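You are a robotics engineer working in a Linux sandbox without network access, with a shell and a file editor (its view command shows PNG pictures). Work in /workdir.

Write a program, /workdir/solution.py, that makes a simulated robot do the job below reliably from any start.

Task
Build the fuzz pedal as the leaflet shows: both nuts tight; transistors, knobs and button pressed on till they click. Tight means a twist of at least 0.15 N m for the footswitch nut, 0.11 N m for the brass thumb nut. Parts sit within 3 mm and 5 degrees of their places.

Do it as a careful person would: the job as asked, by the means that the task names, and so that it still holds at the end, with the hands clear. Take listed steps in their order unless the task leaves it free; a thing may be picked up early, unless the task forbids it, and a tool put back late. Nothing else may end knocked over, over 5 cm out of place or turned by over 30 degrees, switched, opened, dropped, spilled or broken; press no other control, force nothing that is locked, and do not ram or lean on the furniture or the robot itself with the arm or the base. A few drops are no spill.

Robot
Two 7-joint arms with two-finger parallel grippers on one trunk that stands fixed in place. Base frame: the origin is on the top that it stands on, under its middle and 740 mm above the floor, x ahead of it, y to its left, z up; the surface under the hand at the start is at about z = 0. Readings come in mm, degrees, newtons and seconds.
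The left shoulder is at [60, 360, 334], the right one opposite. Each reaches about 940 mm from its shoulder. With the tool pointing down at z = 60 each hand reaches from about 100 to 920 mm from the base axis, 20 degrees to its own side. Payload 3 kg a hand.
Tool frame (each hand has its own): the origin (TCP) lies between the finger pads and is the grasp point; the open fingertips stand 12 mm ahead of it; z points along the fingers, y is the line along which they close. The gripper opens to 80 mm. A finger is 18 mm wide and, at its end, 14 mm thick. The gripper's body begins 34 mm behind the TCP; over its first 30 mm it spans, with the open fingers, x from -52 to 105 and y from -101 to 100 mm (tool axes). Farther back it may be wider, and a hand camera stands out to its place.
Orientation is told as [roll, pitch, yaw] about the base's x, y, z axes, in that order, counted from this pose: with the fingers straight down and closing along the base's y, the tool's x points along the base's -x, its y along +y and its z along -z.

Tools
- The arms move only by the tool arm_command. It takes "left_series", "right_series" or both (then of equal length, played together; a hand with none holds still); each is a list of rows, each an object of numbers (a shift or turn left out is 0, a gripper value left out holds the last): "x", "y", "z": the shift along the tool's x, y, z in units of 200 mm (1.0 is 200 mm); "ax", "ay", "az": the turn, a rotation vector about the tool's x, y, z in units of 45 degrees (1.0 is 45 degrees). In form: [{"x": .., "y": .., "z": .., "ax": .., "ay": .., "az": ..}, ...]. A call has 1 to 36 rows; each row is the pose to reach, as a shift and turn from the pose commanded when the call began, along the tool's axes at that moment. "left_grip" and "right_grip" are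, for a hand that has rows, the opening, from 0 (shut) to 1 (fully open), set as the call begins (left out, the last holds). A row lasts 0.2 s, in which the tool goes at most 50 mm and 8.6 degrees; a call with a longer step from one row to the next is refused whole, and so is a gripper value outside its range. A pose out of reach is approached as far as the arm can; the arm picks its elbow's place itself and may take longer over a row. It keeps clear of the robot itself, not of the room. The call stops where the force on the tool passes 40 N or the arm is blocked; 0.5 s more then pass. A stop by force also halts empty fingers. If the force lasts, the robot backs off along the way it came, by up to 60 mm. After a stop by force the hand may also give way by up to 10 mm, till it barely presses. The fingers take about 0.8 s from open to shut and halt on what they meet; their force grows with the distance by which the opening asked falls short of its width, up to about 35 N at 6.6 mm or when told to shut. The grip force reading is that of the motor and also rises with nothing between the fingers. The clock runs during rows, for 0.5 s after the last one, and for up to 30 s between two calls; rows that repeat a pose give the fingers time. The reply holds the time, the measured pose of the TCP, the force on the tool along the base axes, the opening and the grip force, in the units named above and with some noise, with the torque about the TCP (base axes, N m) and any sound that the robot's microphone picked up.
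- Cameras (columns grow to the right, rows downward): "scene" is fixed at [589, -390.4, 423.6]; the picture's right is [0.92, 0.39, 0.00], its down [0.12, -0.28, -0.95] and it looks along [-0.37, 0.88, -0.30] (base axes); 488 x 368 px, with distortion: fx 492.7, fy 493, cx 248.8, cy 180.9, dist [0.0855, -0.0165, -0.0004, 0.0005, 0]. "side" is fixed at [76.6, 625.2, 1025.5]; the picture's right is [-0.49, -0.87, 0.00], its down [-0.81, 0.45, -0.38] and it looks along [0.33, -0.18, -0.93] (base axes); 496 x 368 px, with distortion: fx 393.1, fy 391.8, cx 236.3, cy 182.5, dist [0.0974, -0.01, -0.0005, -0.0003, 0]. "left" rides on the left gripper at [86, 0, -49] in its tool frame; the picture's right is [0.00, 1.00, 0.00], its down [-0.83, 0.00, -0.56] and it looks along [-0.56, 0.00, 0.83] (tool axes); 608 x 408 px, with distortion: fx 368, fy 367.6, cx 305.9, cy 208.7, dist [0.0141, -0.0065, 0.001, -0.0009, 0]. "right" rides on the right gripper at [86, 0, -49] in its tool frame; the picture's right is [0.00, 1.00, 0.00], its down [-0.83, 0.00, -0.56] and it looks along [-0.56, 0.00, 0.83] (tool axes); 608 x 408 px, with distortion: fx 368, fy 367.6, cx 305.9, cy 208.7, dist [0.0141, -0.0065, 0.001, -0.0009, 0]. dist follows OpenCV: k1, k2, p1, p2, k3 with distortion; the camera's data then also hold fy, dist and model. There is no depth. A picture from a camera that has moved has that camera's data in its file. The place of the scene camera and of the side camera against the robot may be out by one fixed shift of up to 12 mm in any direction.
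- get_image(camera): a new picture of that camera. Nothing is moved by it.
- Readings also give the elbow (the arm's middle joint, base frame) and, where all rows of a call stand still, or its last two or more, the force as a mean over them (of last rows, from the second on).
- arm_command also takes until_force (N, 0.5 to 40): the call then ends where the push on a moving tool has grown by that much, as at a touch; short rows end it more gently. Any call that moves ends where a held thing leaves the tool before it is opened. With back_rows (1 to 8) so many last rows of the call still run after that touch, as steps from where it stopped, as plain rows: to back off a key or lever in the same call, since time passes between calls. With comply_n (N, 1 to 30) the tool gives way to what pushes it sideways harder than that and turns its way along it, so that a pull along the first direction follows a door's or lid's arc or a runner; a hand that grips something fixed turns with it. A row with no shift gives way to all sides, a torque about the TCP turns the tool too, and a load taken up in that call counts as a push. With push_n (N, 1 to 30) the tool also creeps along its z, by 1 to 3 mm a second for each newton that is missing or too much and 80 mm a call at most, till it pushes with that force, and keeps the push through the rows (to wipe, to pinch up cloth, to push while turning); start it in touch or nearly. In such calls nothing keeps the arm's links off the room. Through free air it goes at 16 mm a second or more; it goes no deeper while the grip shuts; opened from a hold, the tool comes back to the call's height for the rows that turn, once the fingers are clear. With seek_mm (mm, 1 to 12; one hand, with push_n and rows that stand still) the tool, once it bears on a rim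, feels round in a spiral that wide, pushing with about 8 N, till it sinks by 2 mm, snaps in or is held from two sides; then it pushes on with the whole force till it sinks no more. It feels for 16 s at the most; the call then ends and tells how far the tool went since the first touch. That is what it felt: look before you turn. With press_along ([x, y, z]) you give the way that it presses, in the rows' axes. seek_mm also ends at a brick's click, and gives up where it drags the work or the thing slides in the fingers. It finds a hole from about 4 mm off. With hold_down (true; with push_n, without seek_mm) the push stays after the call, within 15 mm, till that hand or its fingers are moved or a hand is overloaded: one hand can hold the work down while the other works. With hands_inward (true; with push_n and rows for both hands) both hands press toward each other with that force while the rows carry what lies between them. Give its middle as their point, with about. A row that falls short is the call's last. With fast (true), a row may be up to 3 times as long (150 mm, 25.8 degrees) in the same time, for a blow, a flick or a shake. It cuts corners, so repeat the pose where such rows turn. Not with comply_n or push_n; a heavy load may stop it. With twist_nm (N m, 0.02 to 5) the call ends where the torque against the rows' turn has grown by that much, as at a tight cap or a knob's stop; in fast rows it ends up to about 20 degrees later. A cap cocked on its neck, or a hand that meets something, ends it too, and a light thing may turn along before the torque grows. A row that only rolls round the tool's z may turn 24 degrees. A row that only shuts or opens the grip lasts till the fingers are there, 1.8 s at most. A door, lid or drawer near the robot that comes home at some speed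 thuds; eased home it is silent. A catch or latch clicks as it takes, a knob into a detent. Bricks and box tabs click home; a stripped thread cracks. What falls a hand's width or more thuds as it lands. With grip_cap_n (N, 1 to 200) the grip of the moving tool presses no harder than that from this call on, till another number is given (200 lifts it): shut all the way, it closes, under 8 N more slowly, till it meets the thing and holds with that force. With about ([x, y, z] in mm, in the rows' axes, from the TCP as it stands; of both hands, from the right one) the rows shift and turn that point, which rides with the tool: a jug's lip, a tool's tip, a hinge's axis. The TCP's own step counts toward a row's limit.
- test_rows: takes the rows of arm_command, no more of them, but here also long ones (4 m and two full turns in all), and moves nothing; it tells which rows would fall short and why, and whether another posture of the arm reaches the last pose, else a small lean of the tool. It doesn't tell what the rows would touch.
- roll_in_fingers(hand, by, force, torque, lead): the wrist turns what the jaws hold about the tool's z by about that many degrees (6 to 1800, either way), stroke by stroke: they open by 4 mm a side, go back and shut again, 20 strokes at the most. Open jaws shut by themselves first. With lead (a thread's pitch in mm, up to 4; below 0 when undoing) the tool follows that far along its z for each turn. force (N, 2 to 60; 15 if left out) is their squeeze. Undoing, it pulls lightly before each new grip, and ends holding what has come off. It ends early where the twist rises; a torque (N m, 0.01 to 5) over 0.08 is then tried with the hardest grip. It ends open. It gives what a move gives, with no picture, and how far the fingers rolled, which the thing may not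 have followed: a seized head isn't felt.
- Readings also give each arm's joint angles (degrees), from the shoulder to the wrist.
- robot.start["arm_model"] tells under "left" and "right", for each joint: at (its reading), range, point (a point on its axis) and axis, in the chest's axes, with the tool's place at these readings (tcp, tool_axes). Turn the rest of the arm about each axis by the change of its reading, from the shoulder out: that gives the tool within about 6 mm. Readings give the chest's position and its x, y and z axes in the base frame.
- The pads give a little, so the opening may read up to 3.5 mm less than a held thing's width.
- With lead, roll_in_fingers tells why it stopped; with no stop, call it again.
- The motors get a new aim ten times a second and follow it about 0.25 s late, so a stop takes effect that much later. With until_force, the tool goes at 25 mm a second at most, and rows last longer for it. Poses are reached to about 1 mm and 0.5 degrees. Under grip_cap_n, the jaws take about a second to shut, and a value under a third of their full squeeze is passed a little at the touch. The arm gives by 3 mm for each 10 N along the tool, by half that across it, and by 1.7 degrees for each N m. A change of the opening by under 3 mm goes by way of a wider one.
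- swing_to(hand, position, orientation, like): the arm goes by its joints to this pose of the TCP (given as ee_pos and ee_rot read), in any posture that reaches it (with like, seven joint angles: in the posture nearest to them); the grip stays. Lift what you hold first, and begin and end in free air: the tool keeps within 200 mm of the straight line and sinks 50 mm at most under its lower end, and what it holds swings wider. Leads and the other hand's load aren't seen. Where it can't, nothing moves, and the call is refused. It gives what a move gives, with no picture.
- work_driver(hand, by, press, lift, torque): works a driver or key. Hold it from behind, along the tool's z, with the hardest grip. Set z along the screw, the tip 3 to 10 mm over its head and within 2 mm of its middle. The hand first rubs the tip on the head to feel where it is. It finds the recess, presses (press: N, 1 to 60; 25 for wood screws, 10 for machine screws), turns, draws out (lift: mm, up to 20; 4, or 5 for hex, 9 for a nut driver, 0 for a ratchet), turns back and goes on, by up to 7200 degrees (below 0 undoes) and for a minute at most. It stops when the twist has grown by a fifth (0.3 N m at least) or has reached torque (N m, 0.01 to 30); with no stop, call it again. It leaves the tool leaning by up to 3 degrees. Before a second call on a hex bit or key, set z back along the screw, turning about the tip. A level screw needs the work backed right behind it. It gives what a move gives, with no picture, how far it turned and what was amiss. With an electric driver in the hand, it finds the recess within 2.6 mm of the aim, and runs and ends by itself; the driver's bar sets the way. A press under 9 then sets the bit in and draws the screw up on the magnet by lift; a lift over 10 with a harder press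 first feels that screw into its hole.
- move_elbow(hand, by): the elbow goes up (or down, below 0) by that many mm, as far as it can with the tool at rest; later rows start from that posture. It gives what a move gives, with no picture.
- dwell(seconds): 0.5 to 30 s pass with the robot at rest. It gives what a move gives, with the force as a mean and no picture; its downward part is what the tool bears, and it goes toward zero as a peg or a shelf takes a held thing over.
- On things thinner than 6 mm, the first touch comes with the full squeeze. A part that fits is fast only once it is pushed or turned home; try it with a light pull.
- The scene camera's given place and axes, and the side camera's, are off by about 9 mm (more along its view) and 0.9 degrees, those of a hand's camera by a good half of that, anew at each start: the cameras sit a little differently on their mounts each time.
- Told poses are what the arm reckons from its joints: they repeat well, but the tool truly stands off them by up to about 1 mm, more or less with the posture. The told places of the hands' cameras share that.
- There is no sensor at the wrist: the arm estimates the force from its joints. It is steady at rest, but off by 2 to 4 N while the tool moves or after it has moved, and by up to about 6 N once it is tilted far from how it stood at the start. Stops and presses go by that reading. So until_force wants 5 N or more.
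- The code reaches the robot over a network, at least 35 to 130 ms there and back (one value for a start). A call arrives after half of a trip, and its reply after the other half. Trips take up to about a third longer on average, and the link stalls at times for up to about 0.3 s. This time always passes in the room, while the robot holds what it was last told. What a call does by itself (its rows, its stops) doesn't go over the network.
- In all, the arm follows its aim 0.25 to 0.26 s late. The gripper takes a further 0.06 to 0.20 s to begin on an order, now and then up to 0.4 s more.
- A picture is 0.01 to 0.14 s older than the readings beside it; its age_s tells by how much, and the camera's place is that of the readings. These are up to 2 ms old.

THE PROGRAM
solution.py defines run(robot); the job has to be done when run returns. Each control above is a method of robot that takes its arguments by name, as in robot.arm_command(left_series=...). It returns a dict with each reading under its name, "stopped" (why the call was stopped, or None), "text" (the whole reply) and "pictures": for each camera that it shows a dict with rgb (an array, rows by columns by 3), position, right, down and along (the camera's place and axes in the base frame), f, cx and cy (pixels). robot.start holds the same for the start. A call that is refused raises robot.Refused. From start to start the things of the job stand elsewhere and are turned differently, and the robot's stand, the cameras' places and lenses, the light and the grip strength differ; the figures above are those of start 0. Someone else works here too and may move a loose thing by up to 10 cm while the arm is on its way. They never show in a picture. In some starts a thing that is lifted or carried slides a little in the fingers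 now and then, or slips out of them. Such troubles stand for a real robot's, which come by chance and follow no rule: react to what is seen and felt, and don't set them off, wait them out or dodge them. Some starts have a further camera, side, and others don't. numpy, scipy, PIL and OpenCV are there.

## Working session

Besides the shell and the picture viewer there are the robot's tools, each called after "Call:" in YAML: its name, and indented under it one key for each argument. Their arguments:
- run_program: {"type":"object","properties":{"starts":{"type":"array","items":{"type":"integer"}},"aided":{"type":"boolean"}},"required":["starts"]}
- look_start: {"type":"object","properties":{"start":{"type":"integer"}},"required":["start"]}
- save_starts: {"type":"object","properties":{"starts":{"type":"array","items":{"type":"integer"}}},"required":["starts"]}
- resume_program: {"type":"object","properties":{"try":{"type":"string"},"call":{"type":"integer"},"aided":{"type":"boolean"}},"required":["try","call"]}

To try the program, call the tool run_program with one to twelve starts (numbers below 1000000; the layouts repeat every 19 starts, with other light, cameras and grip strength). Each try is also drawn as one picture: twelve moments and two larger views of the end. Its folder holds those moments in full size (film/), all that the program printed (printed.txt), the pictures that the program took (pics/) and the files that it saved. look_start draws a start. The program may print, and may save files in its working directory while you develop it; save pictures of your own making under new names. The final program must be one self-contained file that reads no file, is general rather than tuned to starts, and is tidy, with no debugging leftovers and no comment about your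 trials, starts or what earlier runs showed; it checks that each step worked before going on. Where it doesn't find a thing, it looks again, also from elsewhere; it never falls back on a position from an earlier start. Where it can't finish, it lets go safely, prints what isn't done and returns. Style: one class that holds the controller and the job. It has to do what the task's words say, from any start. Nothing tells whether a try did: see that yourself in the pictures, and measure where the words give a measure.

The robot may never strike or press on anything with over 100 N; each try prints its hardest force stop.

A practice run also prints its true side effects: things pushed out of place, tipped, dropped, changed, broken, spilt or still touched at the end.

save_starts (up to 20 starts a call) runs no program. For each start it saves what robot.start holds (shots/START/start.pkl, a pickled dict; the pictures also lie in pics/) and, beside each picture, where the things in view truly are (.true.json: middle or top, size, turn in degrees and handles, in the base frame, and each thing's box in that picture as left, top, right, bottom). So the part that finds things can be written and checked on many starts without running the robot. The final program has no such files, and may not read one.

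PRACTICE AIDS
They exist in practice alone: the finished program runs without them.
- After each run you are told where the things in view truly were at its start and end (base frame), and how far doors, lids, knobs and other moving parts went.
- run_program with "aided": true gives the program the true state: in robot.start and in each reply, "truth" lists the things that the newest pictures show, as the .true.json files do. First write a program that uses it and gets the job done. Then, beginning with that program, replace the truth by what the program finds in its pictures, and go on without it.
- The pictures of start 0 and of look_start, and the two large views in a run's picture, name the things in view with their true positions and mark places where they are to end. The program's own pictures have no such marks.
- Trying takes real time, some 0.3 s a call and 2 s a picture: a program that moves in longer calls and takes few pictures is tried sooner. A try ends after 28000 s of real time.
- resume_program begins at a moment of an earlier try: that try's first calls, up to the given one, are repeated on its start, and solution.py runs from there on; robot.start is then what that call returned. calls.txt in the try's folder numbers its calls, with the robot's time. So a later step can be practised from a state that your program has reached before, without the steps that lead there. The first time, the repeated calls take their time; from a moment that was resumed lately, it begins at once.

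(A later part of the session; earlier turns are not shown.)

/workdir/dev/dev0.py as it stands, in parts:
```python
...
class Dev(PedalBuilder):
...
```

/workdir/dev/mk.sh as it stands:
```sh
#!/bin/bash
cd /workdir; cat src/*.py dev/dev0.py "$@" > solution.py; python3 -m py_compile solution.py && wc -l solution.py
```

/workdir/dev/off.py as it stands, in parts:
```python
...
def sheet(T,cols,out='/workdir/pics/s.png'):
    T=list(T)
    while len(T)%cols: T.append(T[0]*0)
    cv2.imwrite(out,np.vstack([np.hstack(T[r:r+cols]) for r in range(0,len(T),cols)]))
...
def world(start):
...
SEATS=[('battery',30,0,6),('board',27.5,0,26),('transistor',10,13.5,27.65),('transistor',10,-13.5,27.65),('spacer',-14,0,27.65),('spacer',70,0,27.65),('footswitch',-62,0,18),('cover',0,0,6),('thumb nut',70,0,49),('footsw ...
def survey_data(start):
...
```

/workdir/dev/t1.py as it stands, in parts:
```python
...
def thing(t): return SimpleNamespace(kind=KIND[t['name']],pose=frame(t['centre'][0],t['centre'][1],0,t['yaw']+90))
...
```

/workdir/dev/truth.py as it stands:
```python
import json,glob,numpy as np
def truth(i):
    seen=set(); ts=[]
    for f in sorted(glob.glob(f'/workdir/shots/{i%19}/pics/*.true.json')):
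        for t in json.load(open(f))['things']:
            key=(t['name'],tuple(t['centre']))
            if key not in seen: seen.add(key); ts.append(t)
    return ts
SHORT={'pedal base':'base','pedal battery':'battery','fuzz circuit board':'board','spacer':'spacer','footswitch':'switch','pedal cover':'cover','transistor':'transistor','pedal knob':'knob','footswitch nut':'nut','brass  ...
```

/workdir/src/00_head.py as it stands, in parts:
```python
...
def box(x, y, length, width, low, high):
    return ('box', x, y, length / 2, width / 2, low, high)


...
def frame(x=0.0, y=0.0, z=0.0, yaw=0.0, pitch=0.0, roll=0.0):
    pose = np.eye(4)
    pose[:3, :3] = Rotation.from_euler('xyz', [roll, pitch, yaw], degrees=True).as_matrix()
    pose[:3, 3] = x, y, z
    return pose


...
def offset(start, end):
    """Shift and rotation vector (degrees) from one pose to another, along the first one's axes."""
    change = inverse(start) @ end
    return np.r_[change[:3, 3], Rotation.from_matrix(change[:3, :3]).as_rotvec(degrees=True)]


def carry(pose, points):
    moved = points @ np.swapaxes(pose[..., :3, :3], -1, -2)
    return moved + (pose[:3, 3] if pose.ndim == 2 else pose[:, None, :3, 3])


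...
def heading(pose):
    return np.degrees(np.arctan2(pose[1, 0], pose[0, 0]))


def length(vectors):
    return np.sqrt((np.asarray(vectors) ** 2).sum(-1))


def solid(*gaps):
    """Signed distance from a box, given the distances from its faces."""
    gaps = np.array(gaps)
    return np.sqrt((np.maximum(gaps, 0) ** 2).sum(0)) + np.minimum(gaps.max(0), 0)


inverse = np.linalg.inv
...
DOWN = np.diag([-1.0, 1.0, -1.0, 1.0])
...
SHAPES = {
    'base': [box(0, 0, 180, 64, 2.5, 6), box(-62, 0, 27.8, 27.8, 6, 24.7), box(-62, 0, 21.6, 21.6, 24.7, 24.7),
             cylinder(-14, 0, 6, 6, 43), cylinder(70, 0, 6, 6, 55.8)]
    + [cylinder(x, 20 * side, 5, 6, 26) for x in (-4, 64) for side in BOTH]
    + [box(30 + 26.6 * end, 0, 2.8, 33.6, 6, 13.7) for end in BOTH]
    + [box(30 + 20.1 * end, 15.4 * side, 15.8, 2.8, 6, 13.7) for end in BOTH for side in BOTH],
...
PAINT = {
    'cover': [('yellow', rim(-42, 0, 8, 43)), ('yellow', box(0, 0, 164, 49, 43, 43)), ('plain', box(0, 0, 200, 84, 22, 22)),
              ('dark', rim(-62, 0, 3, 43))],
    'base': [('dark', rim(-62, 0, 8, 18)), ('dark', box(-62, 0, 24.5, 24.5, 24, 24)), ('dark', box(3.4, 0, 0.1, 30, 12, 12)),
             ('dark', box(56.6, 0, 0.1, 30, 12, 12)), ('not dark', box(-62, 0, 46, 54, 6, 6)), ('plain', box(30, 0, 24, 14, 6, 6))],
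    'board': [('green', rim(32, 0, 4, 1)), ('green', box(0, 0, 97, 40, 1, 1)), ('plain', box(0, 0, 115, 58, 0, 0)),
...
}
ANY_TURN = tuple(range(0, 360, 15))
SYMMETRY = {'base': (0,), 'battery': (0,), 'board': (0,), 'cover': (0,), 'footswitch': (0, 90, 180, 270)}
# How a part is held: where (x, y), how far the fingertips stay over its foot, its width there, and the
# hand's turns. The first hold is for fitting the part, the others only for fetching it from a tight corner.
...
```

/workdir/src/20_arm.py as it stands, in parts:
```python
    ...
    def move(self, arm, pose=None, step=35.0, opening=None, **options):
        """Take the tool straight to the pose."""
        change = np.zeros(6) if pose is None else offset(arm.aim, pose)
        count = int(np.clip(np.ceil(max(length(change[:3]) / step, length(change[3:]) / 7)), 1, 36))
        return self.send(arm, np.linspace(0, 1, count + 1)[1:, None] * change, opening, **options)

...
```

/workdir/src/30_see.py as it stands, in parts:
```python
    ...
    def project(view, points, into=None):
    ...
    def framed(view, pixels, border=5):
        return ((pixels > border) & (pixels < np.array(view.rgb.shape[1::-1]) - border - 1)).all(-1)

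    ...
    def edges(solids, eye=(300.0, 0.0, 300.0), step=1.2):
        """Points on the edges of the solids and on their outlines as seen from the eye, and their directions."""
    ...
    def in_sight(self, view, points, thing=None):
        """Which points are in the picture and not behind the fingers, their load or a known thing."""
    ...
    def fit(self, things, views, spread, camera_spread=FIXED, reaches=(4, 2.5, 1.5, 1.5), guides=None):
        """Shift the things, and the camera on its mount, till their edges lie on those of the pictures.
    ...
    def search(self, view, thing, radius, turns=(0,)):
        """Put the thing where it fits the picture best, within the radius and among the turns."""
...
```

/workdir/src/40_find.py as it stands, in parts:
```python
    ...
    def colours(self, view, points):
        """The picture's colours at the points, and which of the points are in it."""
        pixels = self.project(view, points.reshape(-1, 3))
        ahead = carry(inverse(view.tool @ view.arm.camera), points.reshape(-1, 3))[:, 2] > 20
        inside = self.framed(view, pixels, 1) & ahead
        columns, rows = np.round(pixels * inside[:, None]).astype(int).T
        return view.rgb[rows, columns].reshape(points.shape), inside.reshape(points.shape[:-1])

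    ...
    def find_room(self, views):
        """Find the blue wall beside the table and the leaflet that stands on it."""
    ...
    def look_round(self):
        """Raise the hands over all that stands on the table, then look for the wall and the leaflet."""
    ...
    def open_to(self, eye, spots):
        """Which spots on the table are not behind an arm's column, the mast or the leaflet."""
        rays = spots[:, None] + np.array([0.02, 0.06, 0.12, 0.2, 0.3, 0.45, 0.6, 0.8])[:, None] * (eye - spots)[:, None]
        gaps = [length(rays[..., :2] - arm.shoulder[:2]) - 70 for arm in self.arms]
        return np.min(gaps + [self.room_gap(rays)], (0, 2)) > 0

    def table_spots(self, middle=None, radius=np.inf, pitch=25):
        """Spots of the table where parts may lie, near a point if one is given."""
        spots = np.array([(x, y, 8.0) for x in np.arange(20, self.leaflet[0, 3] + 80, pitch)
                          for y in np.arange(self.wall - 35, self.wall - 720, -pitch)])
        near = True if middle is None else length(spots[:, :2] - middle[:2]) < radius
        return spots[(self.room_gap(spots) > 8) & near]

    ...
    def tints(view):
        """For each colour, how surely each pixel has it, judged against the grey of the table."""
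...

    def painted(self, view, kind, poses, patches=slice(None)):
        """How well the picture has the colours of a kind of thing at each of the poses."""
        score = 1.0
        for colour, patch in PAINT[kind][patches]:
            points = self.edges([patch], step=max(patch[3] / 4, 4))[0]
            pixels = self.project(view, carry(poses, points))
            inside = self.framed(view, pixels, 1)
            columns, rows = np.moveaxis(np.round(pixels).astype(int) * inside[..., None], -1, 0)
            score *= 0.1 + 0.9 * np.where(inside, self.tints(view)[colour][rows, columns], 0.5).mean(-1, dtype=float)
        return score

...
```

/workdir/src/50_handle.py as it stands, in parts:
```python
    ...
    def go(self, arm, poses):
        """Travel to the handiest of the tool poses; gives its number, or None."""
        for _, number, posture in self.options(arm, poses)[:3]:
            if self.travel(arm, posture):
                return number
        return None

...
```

View /workdir/pics/s.png

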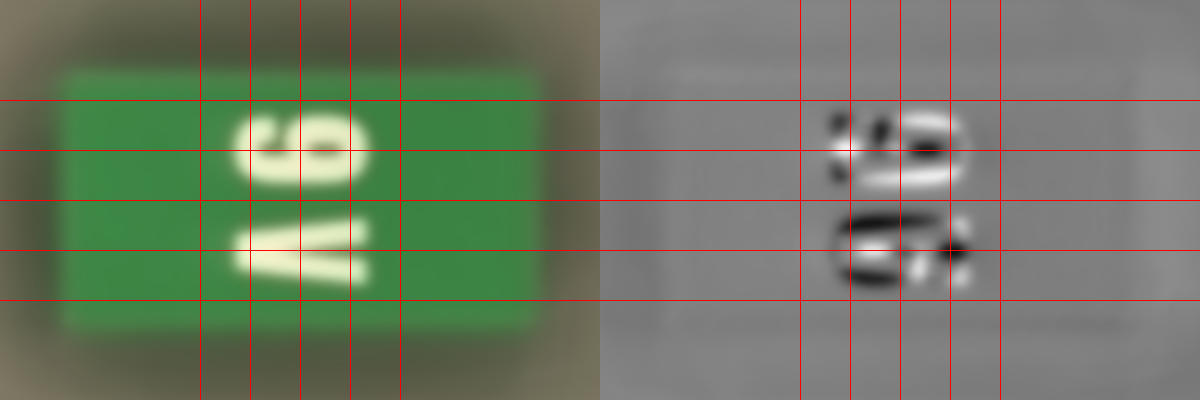

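```bash
cd /workdir && python3 - <<'EOF'
f='/workdir/src/40_find.py'; s=open(f).read()
s=s[:s.index("    def painted(")]
s+='''    def tinted(self, view, colour, points):
        pixels = self.project(view, points)
        inside = self.framed(view, pixels, 1)
        columns, rows = np.moveaxis(np.round(pixels).astype(int) * inside[..., None], -1, 0)
        return np.where(inside, self.tints(view)[colour][rows, columns], 0.5)

    def painted(self, view, kind, poses, least=0.0):
        """How well the picture has the colours of a kind of thing at each of the poses."""
        scores = np.ones(len(poses))
        for colour, patch in PAINT[kind]:
            points, live = self.edges([patch], step=max(patch[3] / 4, 4))[0], scores > least
            scores[live] *= 0.1 + 0.9 * self.tinted(view, colour, carry(poses[live], points)).mean(-1, dtype=float)
        return scores

    def proposals(self, view, kind, spots, height):
        """The poses near the spots at which the picture looks most like a kind of thing, with their scores."""
        colour, (_, x, y, radius, _, z, _) = PAINT[kind][0]
        turns = range(0, 360 // len(SYMMETRY[kind]), 6) if kind in SYMMETRY else (0,)
        steps = np.arange(-12, 12.1, 4 if kind in SYMMETRY else 2)
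        points = (spots[:, None] * (1, 1, 0) + [(u, v, height) for u in steps for v in steps]).reshape(-1, 3)
        for u, v in ((radius, 0), (0, radius)):
            points = points[self.tinted(view, colour, points[:, None] + [(u, v, z), (-u, -v, z)]).max(1, initial=0) > 0.55]
        points = points[::len(points) * len(turns) // 30000 + 1]
        poses = np.tile([frame(yaw=turn) @ frame(-x, -y) for turn in turns], (len(points), 1, 1))
        poses[:, :3, 3] += np.repeat(points, len(turns), 0)
        scores, found = self.painted(view, kind, poses, 0.2), []
        while len(found) < (3 if kind in SYMMETRY else 6) and scores.max(initial=0) > 0.2:
            found.append((scores.max(), poses[scores.argmax()]))
            scores[length(poses[:, :3, 3] - found[-1][1][:3, 3]) < 16] = 0
        return found

    def judge(self, thing, views):
        """Fit the thing in each view that shows it; gives how like it the pictures are, from 0 to 1."""
        results, known, label = [], thing.pose, 0.0
        middle = carry(known, np.array([[0, 0, 8.0]]))
        for view in views:
            eye = (view.tool @ view.arm.camera)[:3, 3]
            if not (self.framed(view, self.project(view, middle), 14)[0] and self.in_sight(view, middle, thing)[0]
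                    and self.open_to(eye, middle)[0]):
                continue
            thing.pose = known
            self.search(view, thing, 6 if view.arm.calibrated else 14, (-6, -3, 0, 3, 6) if thing.kind in SYMMETRY else (0,))
            share, count = self.fit([thing], [view], (3, 3, 0 if view.arm.calibrated else 8, 0, 0, 3), reaches=(3, 1.5, 1.5))
            paint = self.painted(view, thing.kind, thing.pose[None])[0]
            results.append((share * np.sqrt(paint), (count + 1) / length(eye - middle[0]) ** 2, thing.pose))
            if thing.kind == 'battery':
                reds = self.colours(view, carry(thing.pose, np.array([LABEL, LABEL * (-1, -1, 1)])))[0][..., 0].sum(1)
                label += share * (reds[0] - reds[1]) / (reds.sum() + 1)
        if not results:
            return 0.0
        scores, weights, poses = zip(*results)
        best = poses[np.argmax(np.power(scores, 3) * weights)]
        thing.pose = frame(*best[:2, 3], known[2, 3], heading(best) + 180 * (label < 0))
        return np.average(scores, weights=weights) * len(scores) / (len(scores) + 0.3)

    def overlaps(self, thing):
        """Whether a known thing takes up the place of this one."""
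        for other in self.things:
            for one, two in ((thing, other), (other, thing)):
                if other is not thing and other.pose is not None:
                    form, _, _, a, b, _, _ = SHAPES[one.kind][0]
                    local = (inverse(one.pose) @ two.pose)[:2, 3]
                    if solid(*(np.abs(local) - (a, b))) < 4 if form == 'box' else length(local) < a + 4:
                        return True
        return False

    def detect(self, things, views, spots):
        """Give a pose to those of the things that the views show near the spots."""
        shown = [spots[self.in_sight(view, spots) & self.open_to((view.tool @ view.arm.camera)[:3, 3], spots)]
                 for view in views]
        for kinds in (('cover', 'board', 'base'), ('battery', 'footswitch'), PAINT.keys() - SYMMETRY.keys()):
            candidates = []
            for kind in {thing.kind for thing in things if thing.kind in kinds}:
                found = [proposal for view, seen in zip(views, shown) for proposal in self.proposals(view, kind, seen, 0)]
                tried = []
                for _, pose in sorted(found, key=lambda proposal: -proposal[0]):
                    candidate = SimpleNamespace(kind=kind, pose=pose)
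                    if len(tried) < 10 and not self.overlaps(candidate) and all(
                            length(offset(pose, old) * (1, 1, 0, 0, 0, 0.5)) > 9 for old in tried):
                        tried.append(pose)
                        candidate.score = self.judge(candidate, views)
                        candidates.append(candidate)
            for candidate in sorted(candidates, key=lambda candidate: -candidate.score):
                missing = [thing for thing in things if thing.kind == candidate.kind and thing.pose is None]
                if missing and candidate.score > 0.36 and not self.overlaps(candidate):
                    missing[0].pose, missing[0].score = candidate.pose, candidate.score
            self.candidates = getattr(self, 'candidates', []) + candidates
'''
open(f,'w').write(s)
f='/workdir/src/00_head.py'; s=open(f).read()
s=s.replace("ANY_TURN = tuple","""# Points that are white on the battery's label, and green when it lies the other way round.
LABEL = np.array([(x, y, 17.5) for x, y in ((-5.5, 5), (2.5, 8), (2.5, 2.3), (-1, 2.2), (-2.7, -5), (2, -6.7))])
ANY_TURN = tuple""",1)
open(f,'w').write(s)
EOF
cat > dev/t14.py <<'EOF'
exec(open('/workdir/dev/off.py').read())
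ALL=[k for k,*_ in SEATS]+['base']+['guitar knob']*3+['guitar switch tip']
for s in map(int,sys.argv[1:]):
    b,views=survey_data(s); views=views[2:]; spots=b.table_spots(); t0=time.time()
    b.things=[SimpleNamespace(kind=k,pose=None) for k in ALL]
    b.detect(b.things,views,spots); out=[]; 
    for t in b.true:
        near=[k for k in b.things if k.pose is not None and length(k.pose[:2,3]-t.pose[:2,3])<10]
        riv=max([(k.score,k.kind) for k in b.candidates if k.kind!=t.kind and length(k.pose[:2,3]-t.pose[:2,3])<10],default=(0,''))
        if not near or near[0].kind!=t.kind: out.append(f'!!MISS {t.kind} {t.pose[:2,3]} {[(k.kind,k.score) for k in near]}'); continue
        k=near[0]; o=offset(t.pose,k.pose); m=360/len(SYMMETRY.get(k.kind,[0]*9999)); a=(o[5]+m/2)%m-m/2
        out.append(f"{t.kind[:2]+t.kind[-1]} {k.score*100:.0f}"+(f'!({riv[1]} {riv[0]*100:.0f})' if riv[0]>k.score-.15 else '')+(f'!{o[:2]} {a:.0f}' if length(o[:2])>3 or abs(a)>4 else ''))
    F=sorted([k for k in b.candidates if all(length(k.pose[:2,3]-t.pose[:2,3])>=10 for t in b.true) and not b.overlaps(k)],key=lambda k:-k.score)
    print('start',s,f'{time.time()-t0:.0f}s',*out,'\n    false',[(k.kind,k.pose[:2,3].round().tolist(),round(float(k.score),2)) for k in F[:2]],flush=True)
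EOF
export OMP_NUM_THREADS=1 OPENBLAS_NUM_THREADS=1; (python3 dev/t14.py 20 21 38 41 42 43 44 > /tmp/a.txt 2>&1 & python3 dev/t14.py 45 46 47 48 49 50 56 > /tmp/b.txt 2>&1; wait); cat /tmp/a.txt /tmp/b.txt
```

```text
start 20 14s bae 66 bay 45 bod 40 spr 67 spr 81 foh 45 cor 81 trr 88 knb 77 trr 92 knb 68 fot 65 tht 86 bun 75 gub 52 gub 49 gub 52 gup 62 
    false [('button', [442.0, 278.0], 0.16), ('knob', [45.0, 58.0], 0.16)]
start 21 17s bae 42 bay 81 bod 62 spr 85 spr 83 foh 48 cor 74 trr 74 knb 66 trr 88 knb 64 fot 69 tht 88 bun 76 gub 55 gub 62 gub 53 gup 54 
    false [('thumb nut', [459.0, 490.0], 0.27), ('guitar switch tip', [61.0, -12.0], 0.26)]
start 38 22s bae 74 bay 79 bod 62 spr 84 spr 85 foh 51 cor 81 trr 89 knb 80 trr 80 knb 85 fot 80 tht 60!(spacer 49) bun 62 gup 65 gub 71 gub 47 gub 54 
    false [('button', [379.0, 744.0], 0.21), ('thumb nut', [317.0, 738.0], 0.16)]
start 41 19s bae 62 bay 73 bod 64 spr 81 spr 81 foh 59 cor 63 trr 87 knb 78 trr 89 knb 78 fot 74 tht 81 bun 69 gub 72 gub 69 gup 63 gub 66 
    false [('button', [446.0, 364.0], 0.21), ('knob', [51.0, 62.0], 0.17)]
start 42 21s bae 67 bay 83 bod 66 spr 81 spr 83 foh 50 cor 73 trr 86 knb 66 trr 92 knb 80 fot 71 tht 72 bun 68 gub 66 gub 69 gub 67 gup 64 
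    false [('button', [486.0, 460.0], 0.29), ('knob', [528.0, 77.0], 0.15)]
start 43 22s bae 64 bay 92 bod 57 spr 82 spr 85 foh 61 cor 63 trr 93 knb 67 trr 85 knb 76 fot 72 tht 90 bun 70 gub 64 gub 66 gub 70 gup 65 
    false [('button', [179.0, 102.0], 0.39), ('knob', [49.0, 61.0], 0.21)]
start 44 21s bae 64 bay 77 bod 61 spr 80 spr 77 foh 39![ 1.6  -0.07] 14 cor 72 trr 83 knb 77 trr 78 knb 61 fot 68 tht 84 bun 63 gub 74 gub 69 gub 58 gup 56 
    false [('button', [412.0, 320.0], 0.27), ('button', [413.0, 360.0], 0.21)]
start 45 19s bae 68 bay 70 bod 62 spr 82 spr 88 foh 61 cor 73 trr 71 knb 68 trr 91 knb 78 fot 73 tht 85 bun 73 gub 70 gub 70 gub 66 gup 38 
    false [('button', [442.0, 315.0], 0.31), ('thumb nut', [439.0, 270.0], 0.19)]
start 46 22s bae 66 bay 87 bod 65 spr 86 spr 88 foh 49![0.47 0.27] -6 cor 64 trr 85 knb 70 trr 90 knb 86 fot 74 tht 60 bun 74 gub 71 gub 72 gub 68 
    false [('button', [256.0, 324.0], 0.3), ('button', [367.0, -191.0], 0.27)]
start 47 20s bae 64 bay 88 bod 65 spr 84 spr 78 foh 53 cor 57 trr 88 knb 65 trr 90 knb 75 fot 71 tht 76 bun 84 gub 61 gub 66 gub 68 
    false [('button', [308.0, 342.0], 0.28), ('guitar switch tip', [524.0, 295.0], 0.18)]
start 48 21s bae 57 bay 83 bod 53 spr 73 spr 78 foh 52 cor 80 trr 89 knb 63 trr 57 knb 65 fot 70 tht 80 bun 71 gub 57 gub 66 gup 61 
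    false [('guitar switch tip', [60.0, -16.0], 0.19), ('footswitch nut', [65.0, 11.0], 0.19)]
start 49 25s bae 67 bay 87 bod 62 spr 84 spr 84 foh 56 cor 77 trr 71 knb 67 trr 73 knb 73 fot 70 tht 81 bun 72 gub 70 gub 69 gub 66 
    false [('button', [363.0, -192.0], 0.28), ('button', [303.0, -186.0], 0.17)]
start 50 16s bae 46 bay 78 bod 52 spr 84 spr 82 foh 57 cor 80 trr 86 knb 76 trr 90 knb 84 fot 72 tht 89 bun 71 gub 67 gub 70 gup 61 
    false [('guitar switch tip', [302.0, 389.0], 0.17), ('knob', [52.0, 60.0], 0.16)]
start 56 16s bae 65 bay 79 bod 44![ 3.85 -3.67] 1 spr 81 spr 81![-9.48  0.13] 0 foh 41 cor 72 knb 66 knb 69 fot 77 tht 82 bun 66 trr 87 gup 49 gub 56 trr 77![-7.    0.99] 0 gub 55 gub 43 
    false [('thumb nut', [363.0, 432.0], 0.35), ('knob', [416.0, 381.0], 0.25)]
```

```bash
cd /workdir && cat > dev/t18.py <<'EOF'
exec(open('/workdir/dev/off.py').read())
for s,k in ((21,'base'),(50,'base'),(20,'board'),(44,'footswitch'),(20,'footswitch'),(47,'cover'),(38,'thumb nut')):
    b,views=survey_data(s); t,=[t for t in b.true if t.kind==k]; known=t.pose
    for v in views[2:]:
        m=known[None,:3,3]+(0,0,8)
        if b.in_sight(v,m)[0] and b.framed(v,b.project(v,m),14)[0]:
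            t.pose=known; sh,n=b.fit([t],[v],(3,3,0,0,0,3)); P=PAINT[k]; out=[]
            for p in P: PAINT[k]=[p]; out.append(b.painted(v,k,t.pose[None])[0])
            PAINT[k]=P; print(s,k,v.arm.name,f'{sh:.2f}',n,np.array(out),b.project(v,m).round())
EOF
python3 dev/t18.py
```

```text
21 base right 0.75 689 [0.97 0.65 0.83 0.55 1.   0.78] [[376. 378.]]
21 base right 0.78 1016 [0.1  0.7  1.   1.   0.79 1.  ] [[ 78. 107.]]
21 base right 0.75 1071 [1.   1.   0.74 1.   0.9  1.  ] [[517. 270.]]
21 base right 0.70 994 [0.79 0.72 1.   1.   0.83 1.  ] [[388. 109.]]
21 base left 0.84 699 [1.   0.98 0.74 0.55 0.96 1.  ] [[372. 363.]]
21 base left 0.82 805 [0.55 0.6  1.   1.   0.74 1.  ] [[79. 52.]]
21 base right 0.81 746 [0.78 0.89 1.   0.55 1.   1.  ] [[544.  73.]]
50 base left 0.74 1065 [1.   1.   0.81 1.   0.8  1.  ] [[393. 341.]]
50 base left 0.85 1042 [0.32 0.53 1.   1.   0.85 1.  ] [[316.  82.]]
50 base left 0.89 1021 [0.53 0.53 1.   1.   0.83 1.  ] [[265. 102.]]
50 base right 0.80 606 [1.   1.   0.75 0.55 1.   0.66] [[30. 51.]]
50 base right 0.86 1108 [1.   0.98 1.   1.   0.86 1.  ] [[502. 222.]]
20 board right 0.86 678 [0.12 0.5  1.   1.   1.  ] [[534. 238.]]
20 board right 0.81 648 [1.   0.81 1.   1.   1.  ] [[132. 241.]]
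44 footswitch left 0.79 226 [0.74 0.78 1.  ] [[349. 210.]]
44 footswitch left 0.91 233 [0.78 0.89 1.  ] [[380. 306.]]
44 footswitch left 0.79 227 [0.92 0.74 1.  ] [[431. 287.]]
44 footswitch right 0.71 228 [0.8  0.67 1.  ] [[534. 147.]]
20 footswitch right 0.74 232 [0.74 0.88 1.  ] [[133.  74.]]
47 cover left 0.98 63 [0.55 0.6  0.6  0.72] [[407. 392.]]
47 cover left 0.69 340 [1.   1.   0.46 1.  ] [[431. 272.]]
47 cover left 0.87 246 [0.76 0.66 0.69 1.  ] [[480.  63.]]
47 cover left 0.76 218 [1.   0.91 0.86 1.  ] [[316.  62.]]
47 cover left 0.77 296 [1.   0.91 0.46 1.  ] [[197. 310.]]
47 cover right 0.92 315 [1.   0.89 0.91 1.  ] [[486. 117.]]
38 thumb nut left 0.66 94 [1. 1.] [[352. 122.]]
38 thumb nut left 0.72 94 [1. 1.] [[162.  98.]]
38 thumb nut left 0.85 93 [1. 1.] [[254. 155.]]
38 thumb nut left 0.97 95 [0.1 1. ] [[ 63. 190.]]
```

```bash
cd /workdir && python3 - <<'EOF'
f='/workdir/src/40_find.py'; s=open(f).read()
s=s.replace("""            self.search(view, thing, 6 if view.arm.calibrated else 14, (-6, -3, 0, 3, 6) if thing.kind in SYMMETRY else (0,))
""","""            self.search(view, thing, 6 if view.arm.calibrated else 14, SEARCH_TURNS.get(thing.kind, (0,)))
""")
s=s.replace("return np.average(scores, weights=weights) * len","return np.average(scores, weights=np.multiply(weights, scores) + 1e-12) * len")
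open(f,'w').write(s)
f='/workdir/src/00_head.py'; s=open(f).read()
s=s.replace("# How a part is held","SEARCH_TURNS = {**dict.fromkeys(SYMMETRY, (-6, -3, 0, 3, 6)), 'footswitch': range(-42, 45, 7)}\n# How a part is held")
s=s.replace("('plain', box(0, 0, 200, 84, 22, 22))","('plain', box(0, 0, 220, 104, 22, 22))")
open(f,'w').write(s)
EOF
cat > dev/t19.py <<'EOF'
exec(open('/workdir/dev/off.py').read())
T=[]
for s in (20,21,38,41,42,43,44,45,46,47,48,49,50,56):
    b,views=survey_data(s); w0=b.wall; lf=[t for t in b.all_true if t['name']=='pedal leaflet'][0]; L=frame(*lf['centre'][:2],0,lf['yaw']+90)@frame(-96.5)
    t0=time.time(); b.find_room([v for v in views if v.arm.calibrated]); print(s,w0,b.wall,offset(L,b.leaflet)[[0,1,5]],round(time.time()-t0))
    W=world(s).wall; X,Y=np.meshgrid(np.arange(150,600,1.),np.arange(W+30,W-30,-.5))
    c=[(b.colours(v,np.stack([X,Y,X*0],-1))) for v in views[2:] if v.arm.calibrated]; c.sort(key=lambda c:-c[1].sum())
    if len(T)<16:
      for im,m in c[:2]:
        im=(im*m[...,None]*1.8).clip(0,255).astype(np.uint8)[...,::-1].copy(); im[60,::8]=(0,0,255); im[80,::16]=(0,255,0); T.append(im)
sheet(T,4)
EOF
python3 dev/t19.py
```

```text
20 544.0 526.0 [6.5 3.  1. ] 3
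21 634.0 631.0 [4.5 1.  0. ] 3
38 841.0 829.0 [ 2.44 -2.36  1.  ] 3
41 541.0 535.0 [ 3.42 -0.75  0.  ] 3
42 541.0 535.0 [ 1.5 -1.   0. ] 3
43 541.0 532.0 [2.5 0.  0. ] 4
44 532.0 535.0 [ 3.24 -0.5  -0.  ] 3
45 535.0 538.0 [ 3.48 -0.38 -0.  ] 4
46 532.0 535.0 [ 3.5 -1.   0. ] 5
47 538.0 535.0 [ 2.46 -1.36 -0.  ] 3
48 532.0 538.0 [3.5 1.  0. ] 3
49 532.0 529.0 [ 4.5 -3.   1. ] 4
50 544.0 535.0 [ 4.36  0.18 -0.  ] 3
56 844.0 829.0 [ 0.5 -1.   0. ] 3
```

View /workdir/pics/s.png

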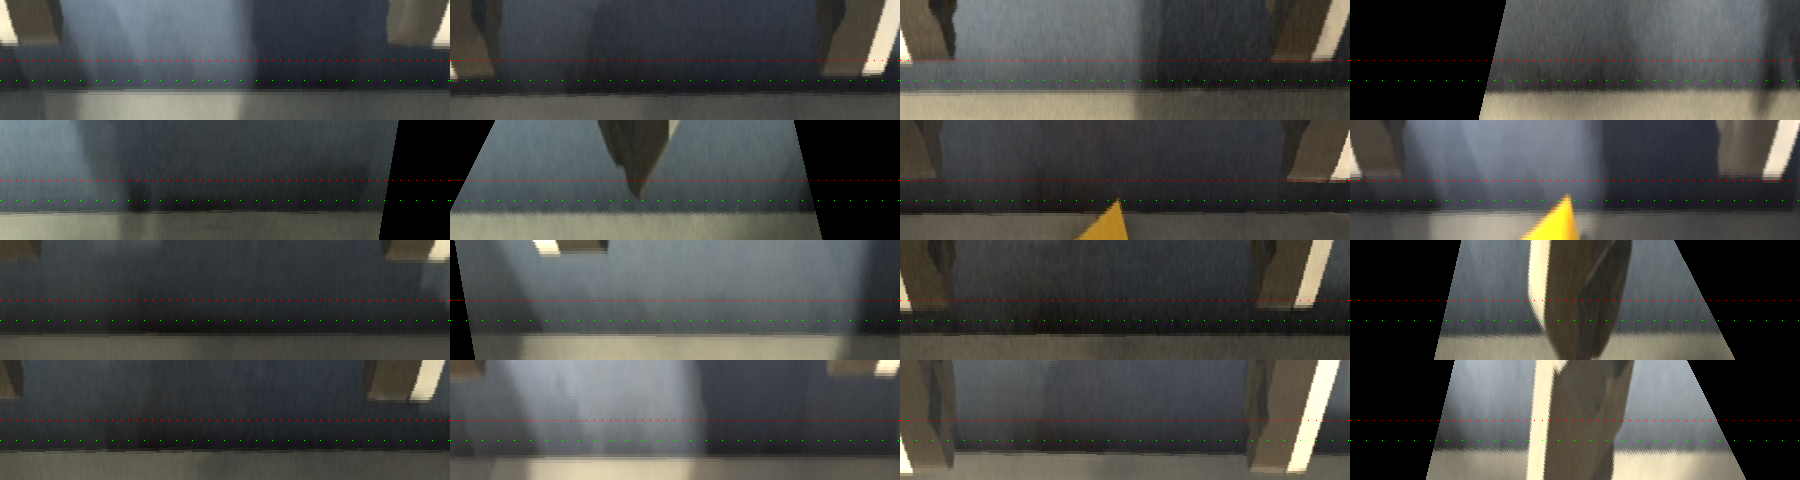

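```bash
cd /workdir && cat > dev/e15.py <<'EOF'

def run(robot):
    b=Dev(robot); L,R=b.arms; b.look_round(); w=b.wall
    b.go(L,[frame(350,w-150,150)@DOWN])
    r=b.move(L,frame(0,100)@L.aim,step=5,until_force=6); print('edge',w,'touch',L.pose[1,3],L.force,r['stopped'])
    b.move(L,frame(0,-30)@L.aim)
EOF
dev/mk.sh dev/e15.py
```

```text
1242 solution.py
```

Call:
run_program:
  starts: [45]
  aided: true

```text
start 45: the program ran to its end; ended at 17 s after 10 calls; force stops 0; side effects: none; picture: runs/030_start45/film.png
truly, at the start (base frame, mm): pedal base middle [396.0, 163.0, 29.0], turned -75.0 degrees; pedal battery middle [237.0, 137.0, 9.0], turned -152.0 degrees; fuzz circuit board middle [250.0, 36.0, 18.0], turned -88.0 degrees; spacer middle [337.0, -62.0, 9.0], turned -91.0 degrees; spacer middle [150.0, -6.0, 9.0], turned 130.0 degrees; footswitch middle [455.0, 50.0, 25.0], turned 74.0 degrees; pedal cover middle [347.0, 288.0, 22.0], turned 84.0 degrees; transistor middle [229.0, 264.0, 8.0], turned -97.0 degrees; pedal knob middle [258.0, 198.0, 8.0], turned 38.0 degrees; transistor middle [330.0, 28.0, 8.0], turned -139.0 degrees; pedal knob middle [175.0, 314.0, 8.0], turned -80.0 degrees; footswitch nut middle [89.0, 228.0, 5.0], turned 80.0 degrees; brass thumb nut middle [372.0, 363.0, 6.0], turned -13.0 degrees; footswitch button middle [436.0, 357.0, 6.0], turned 138.0 degrees; pedal leaflet middle [613.0, 176.0, 133.0], turned -89.0 degrees; switch tip middle [436.0, -135.0, 9.0], turned -90.0 degrees
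truly, at the end (base frame, mm): pedal base middle [396.0, 163.0, 29.0], turned -75.0 degrees; pedal battery middle [237.0, 137.0, 9.0], turned -152.0 degrees; fuzz circuit board middle [250.0, 36.0, 18.0], turned -88.0 degrees; spacer middle [337.0, -62.0, 9.0], turned -91.0 degrees; spacer middle [150.0, -6.0, 9.0], turned 130.0 degrees; footswitch middle [455.0, 50.0, 25.0], turned 74.0 degrees; pedal cover middle [347.0, 288.0, 22.0], turned 84.0 degrees; transistor middle [229.0, 264.0, 8.0], turned -97.0 degrees; pedal knob middle [258.0, 198.0, 8.0], turned 38.0 degrees; transistor middle [330.0, 28.0, 8.0], turned -139.0 degrees; pedal knob middle [175.0, 314.0, 8.0], turned -80.0 degrees; footswitch nut middle [89.0, 228.0, 5.0], turned 80.0 degrees; brass thumb nut middle [372.0, 363.0, 6.0], turned -13.0 degrees; footswitch button middle [436.0, 357.0, 6.0], turned 138.0 degrees; pedal leaflet middle [613.0, 176.0, 133.0], turned -89.0 degrees
edge 535.0 touch 399.7 [-1.7  1.7  1.9] None
```

```bash
cd /workdir && sed -i 's/b.go(L,\[frame(350,w-150,150)@DOWN\])/print(b.go(L,[frame(430,w-150,230)@DOWN]))/' dev/e15.py && dev/mk.sh dev/e15.py
```

```text
1242 solution.py
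```

Call:
run_program:
  starts: [45]
  aided: true

```text
start 45: the program ran to its end; ended at 19 s after 11 calls; force stops 1, the hardest at 40 N; side effects: none; picture: runs/031_start45/film.png
truly, at the start (base frame, mm): pedal base middle [396.0, 163.0, 29.0], turned -75.0 degrees; pedal battery middle [237.0, 137.0, 9.0], turned -152.0 degrees; fuzz circuit board middle [250.0, 36.0, 18.0], turned -88.0 degrees; spacer middle [337.0, -62.0, 9.0], turned -91.0 degrees; spacer middle [150.0, -6.0, 9.0], turned 130.0 degrees; footswitch middle [455.0, 50.0, 25.0], turned 74.0 degrees; pedal cover middle [347.0, 288.0, 22.0], turned 84.0 degrees; transistor middle [229.0, 264.0, 8.0], turned -97.0 degrees; pedal knob middle [258.0, 198.0, 8.0], turned 38.0 degrees; transistor middle [330.0, 28.0, 8.0], turned -139.0 degrees; pedal knob middle [175.0, 314.0, 8.0], turned -80.0 degrees; footswitch nut middle [89.0, 228.0, 5.0], turned 80.0 degrees; brass thumb nut middle [372.0, 363.0, 6.0], turned -13.0 degrees; footswitch button middle [436.0, 357.0, 6.0], turned 138.0 degrees; pedal leaflet middle [613.0, 176.0, 133.0], turned -89.0 degrees; switch tip middle [436.0, -135.0, 9.0], turned -90.0 degrees
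truly, at the end (base frame, mm): pedal base middle [396.0, 163.0, 29.0], turned -75.0 degrees; pedal battery middle [237.0, 137.0, 9.0], turned -152.0 degrees; fuzz circuit board middle [250.0, 36.0, 18.0], turned -88.0 degrees; spacer middle [337.0, -62.0, 9.0], turned -91.0 degrees; spacer middle [150.0, -6.0, 9.0], turned 130.0 degrees; footswitch middle [455.0, 50.0, 25.0], turned 74.0 degrees; pedal cover middle [347.0, 288.0, 22.0], turned 84.0 degrees; transistor middle [229.0, 264.0, 8.0], turned -97.0 degrees; pedal knob middle [258.0, 198.0, 8.0], turned 38.0 degrees; transistor middle [330.0, 28.0, 8.0], turned -139.0 degrees; pedal knob middle [175.0, 314.0, 8.0], turned -80.0 degrees; footswitch nut middle [89.0, 228.0, 5.0], turned 80.0 degrees; brass thumb nut middle [372.0, 363.0, 6.0], turned -13.0 degrees; footswitch button middle [436.0, 357.0, 6.0], turned 138.0 degrees; pedal leaflet middle [613.0, 176.0, 133.0], turned -89.0 degrees
0
edge 535.0 touch 449.2 [ 0.2  2.6 -1.4] stopped in row 15 (left hand): the force on the tool passed its limit at 40 N (the readings are from after the stop); the commanded pose is now the measured one
```

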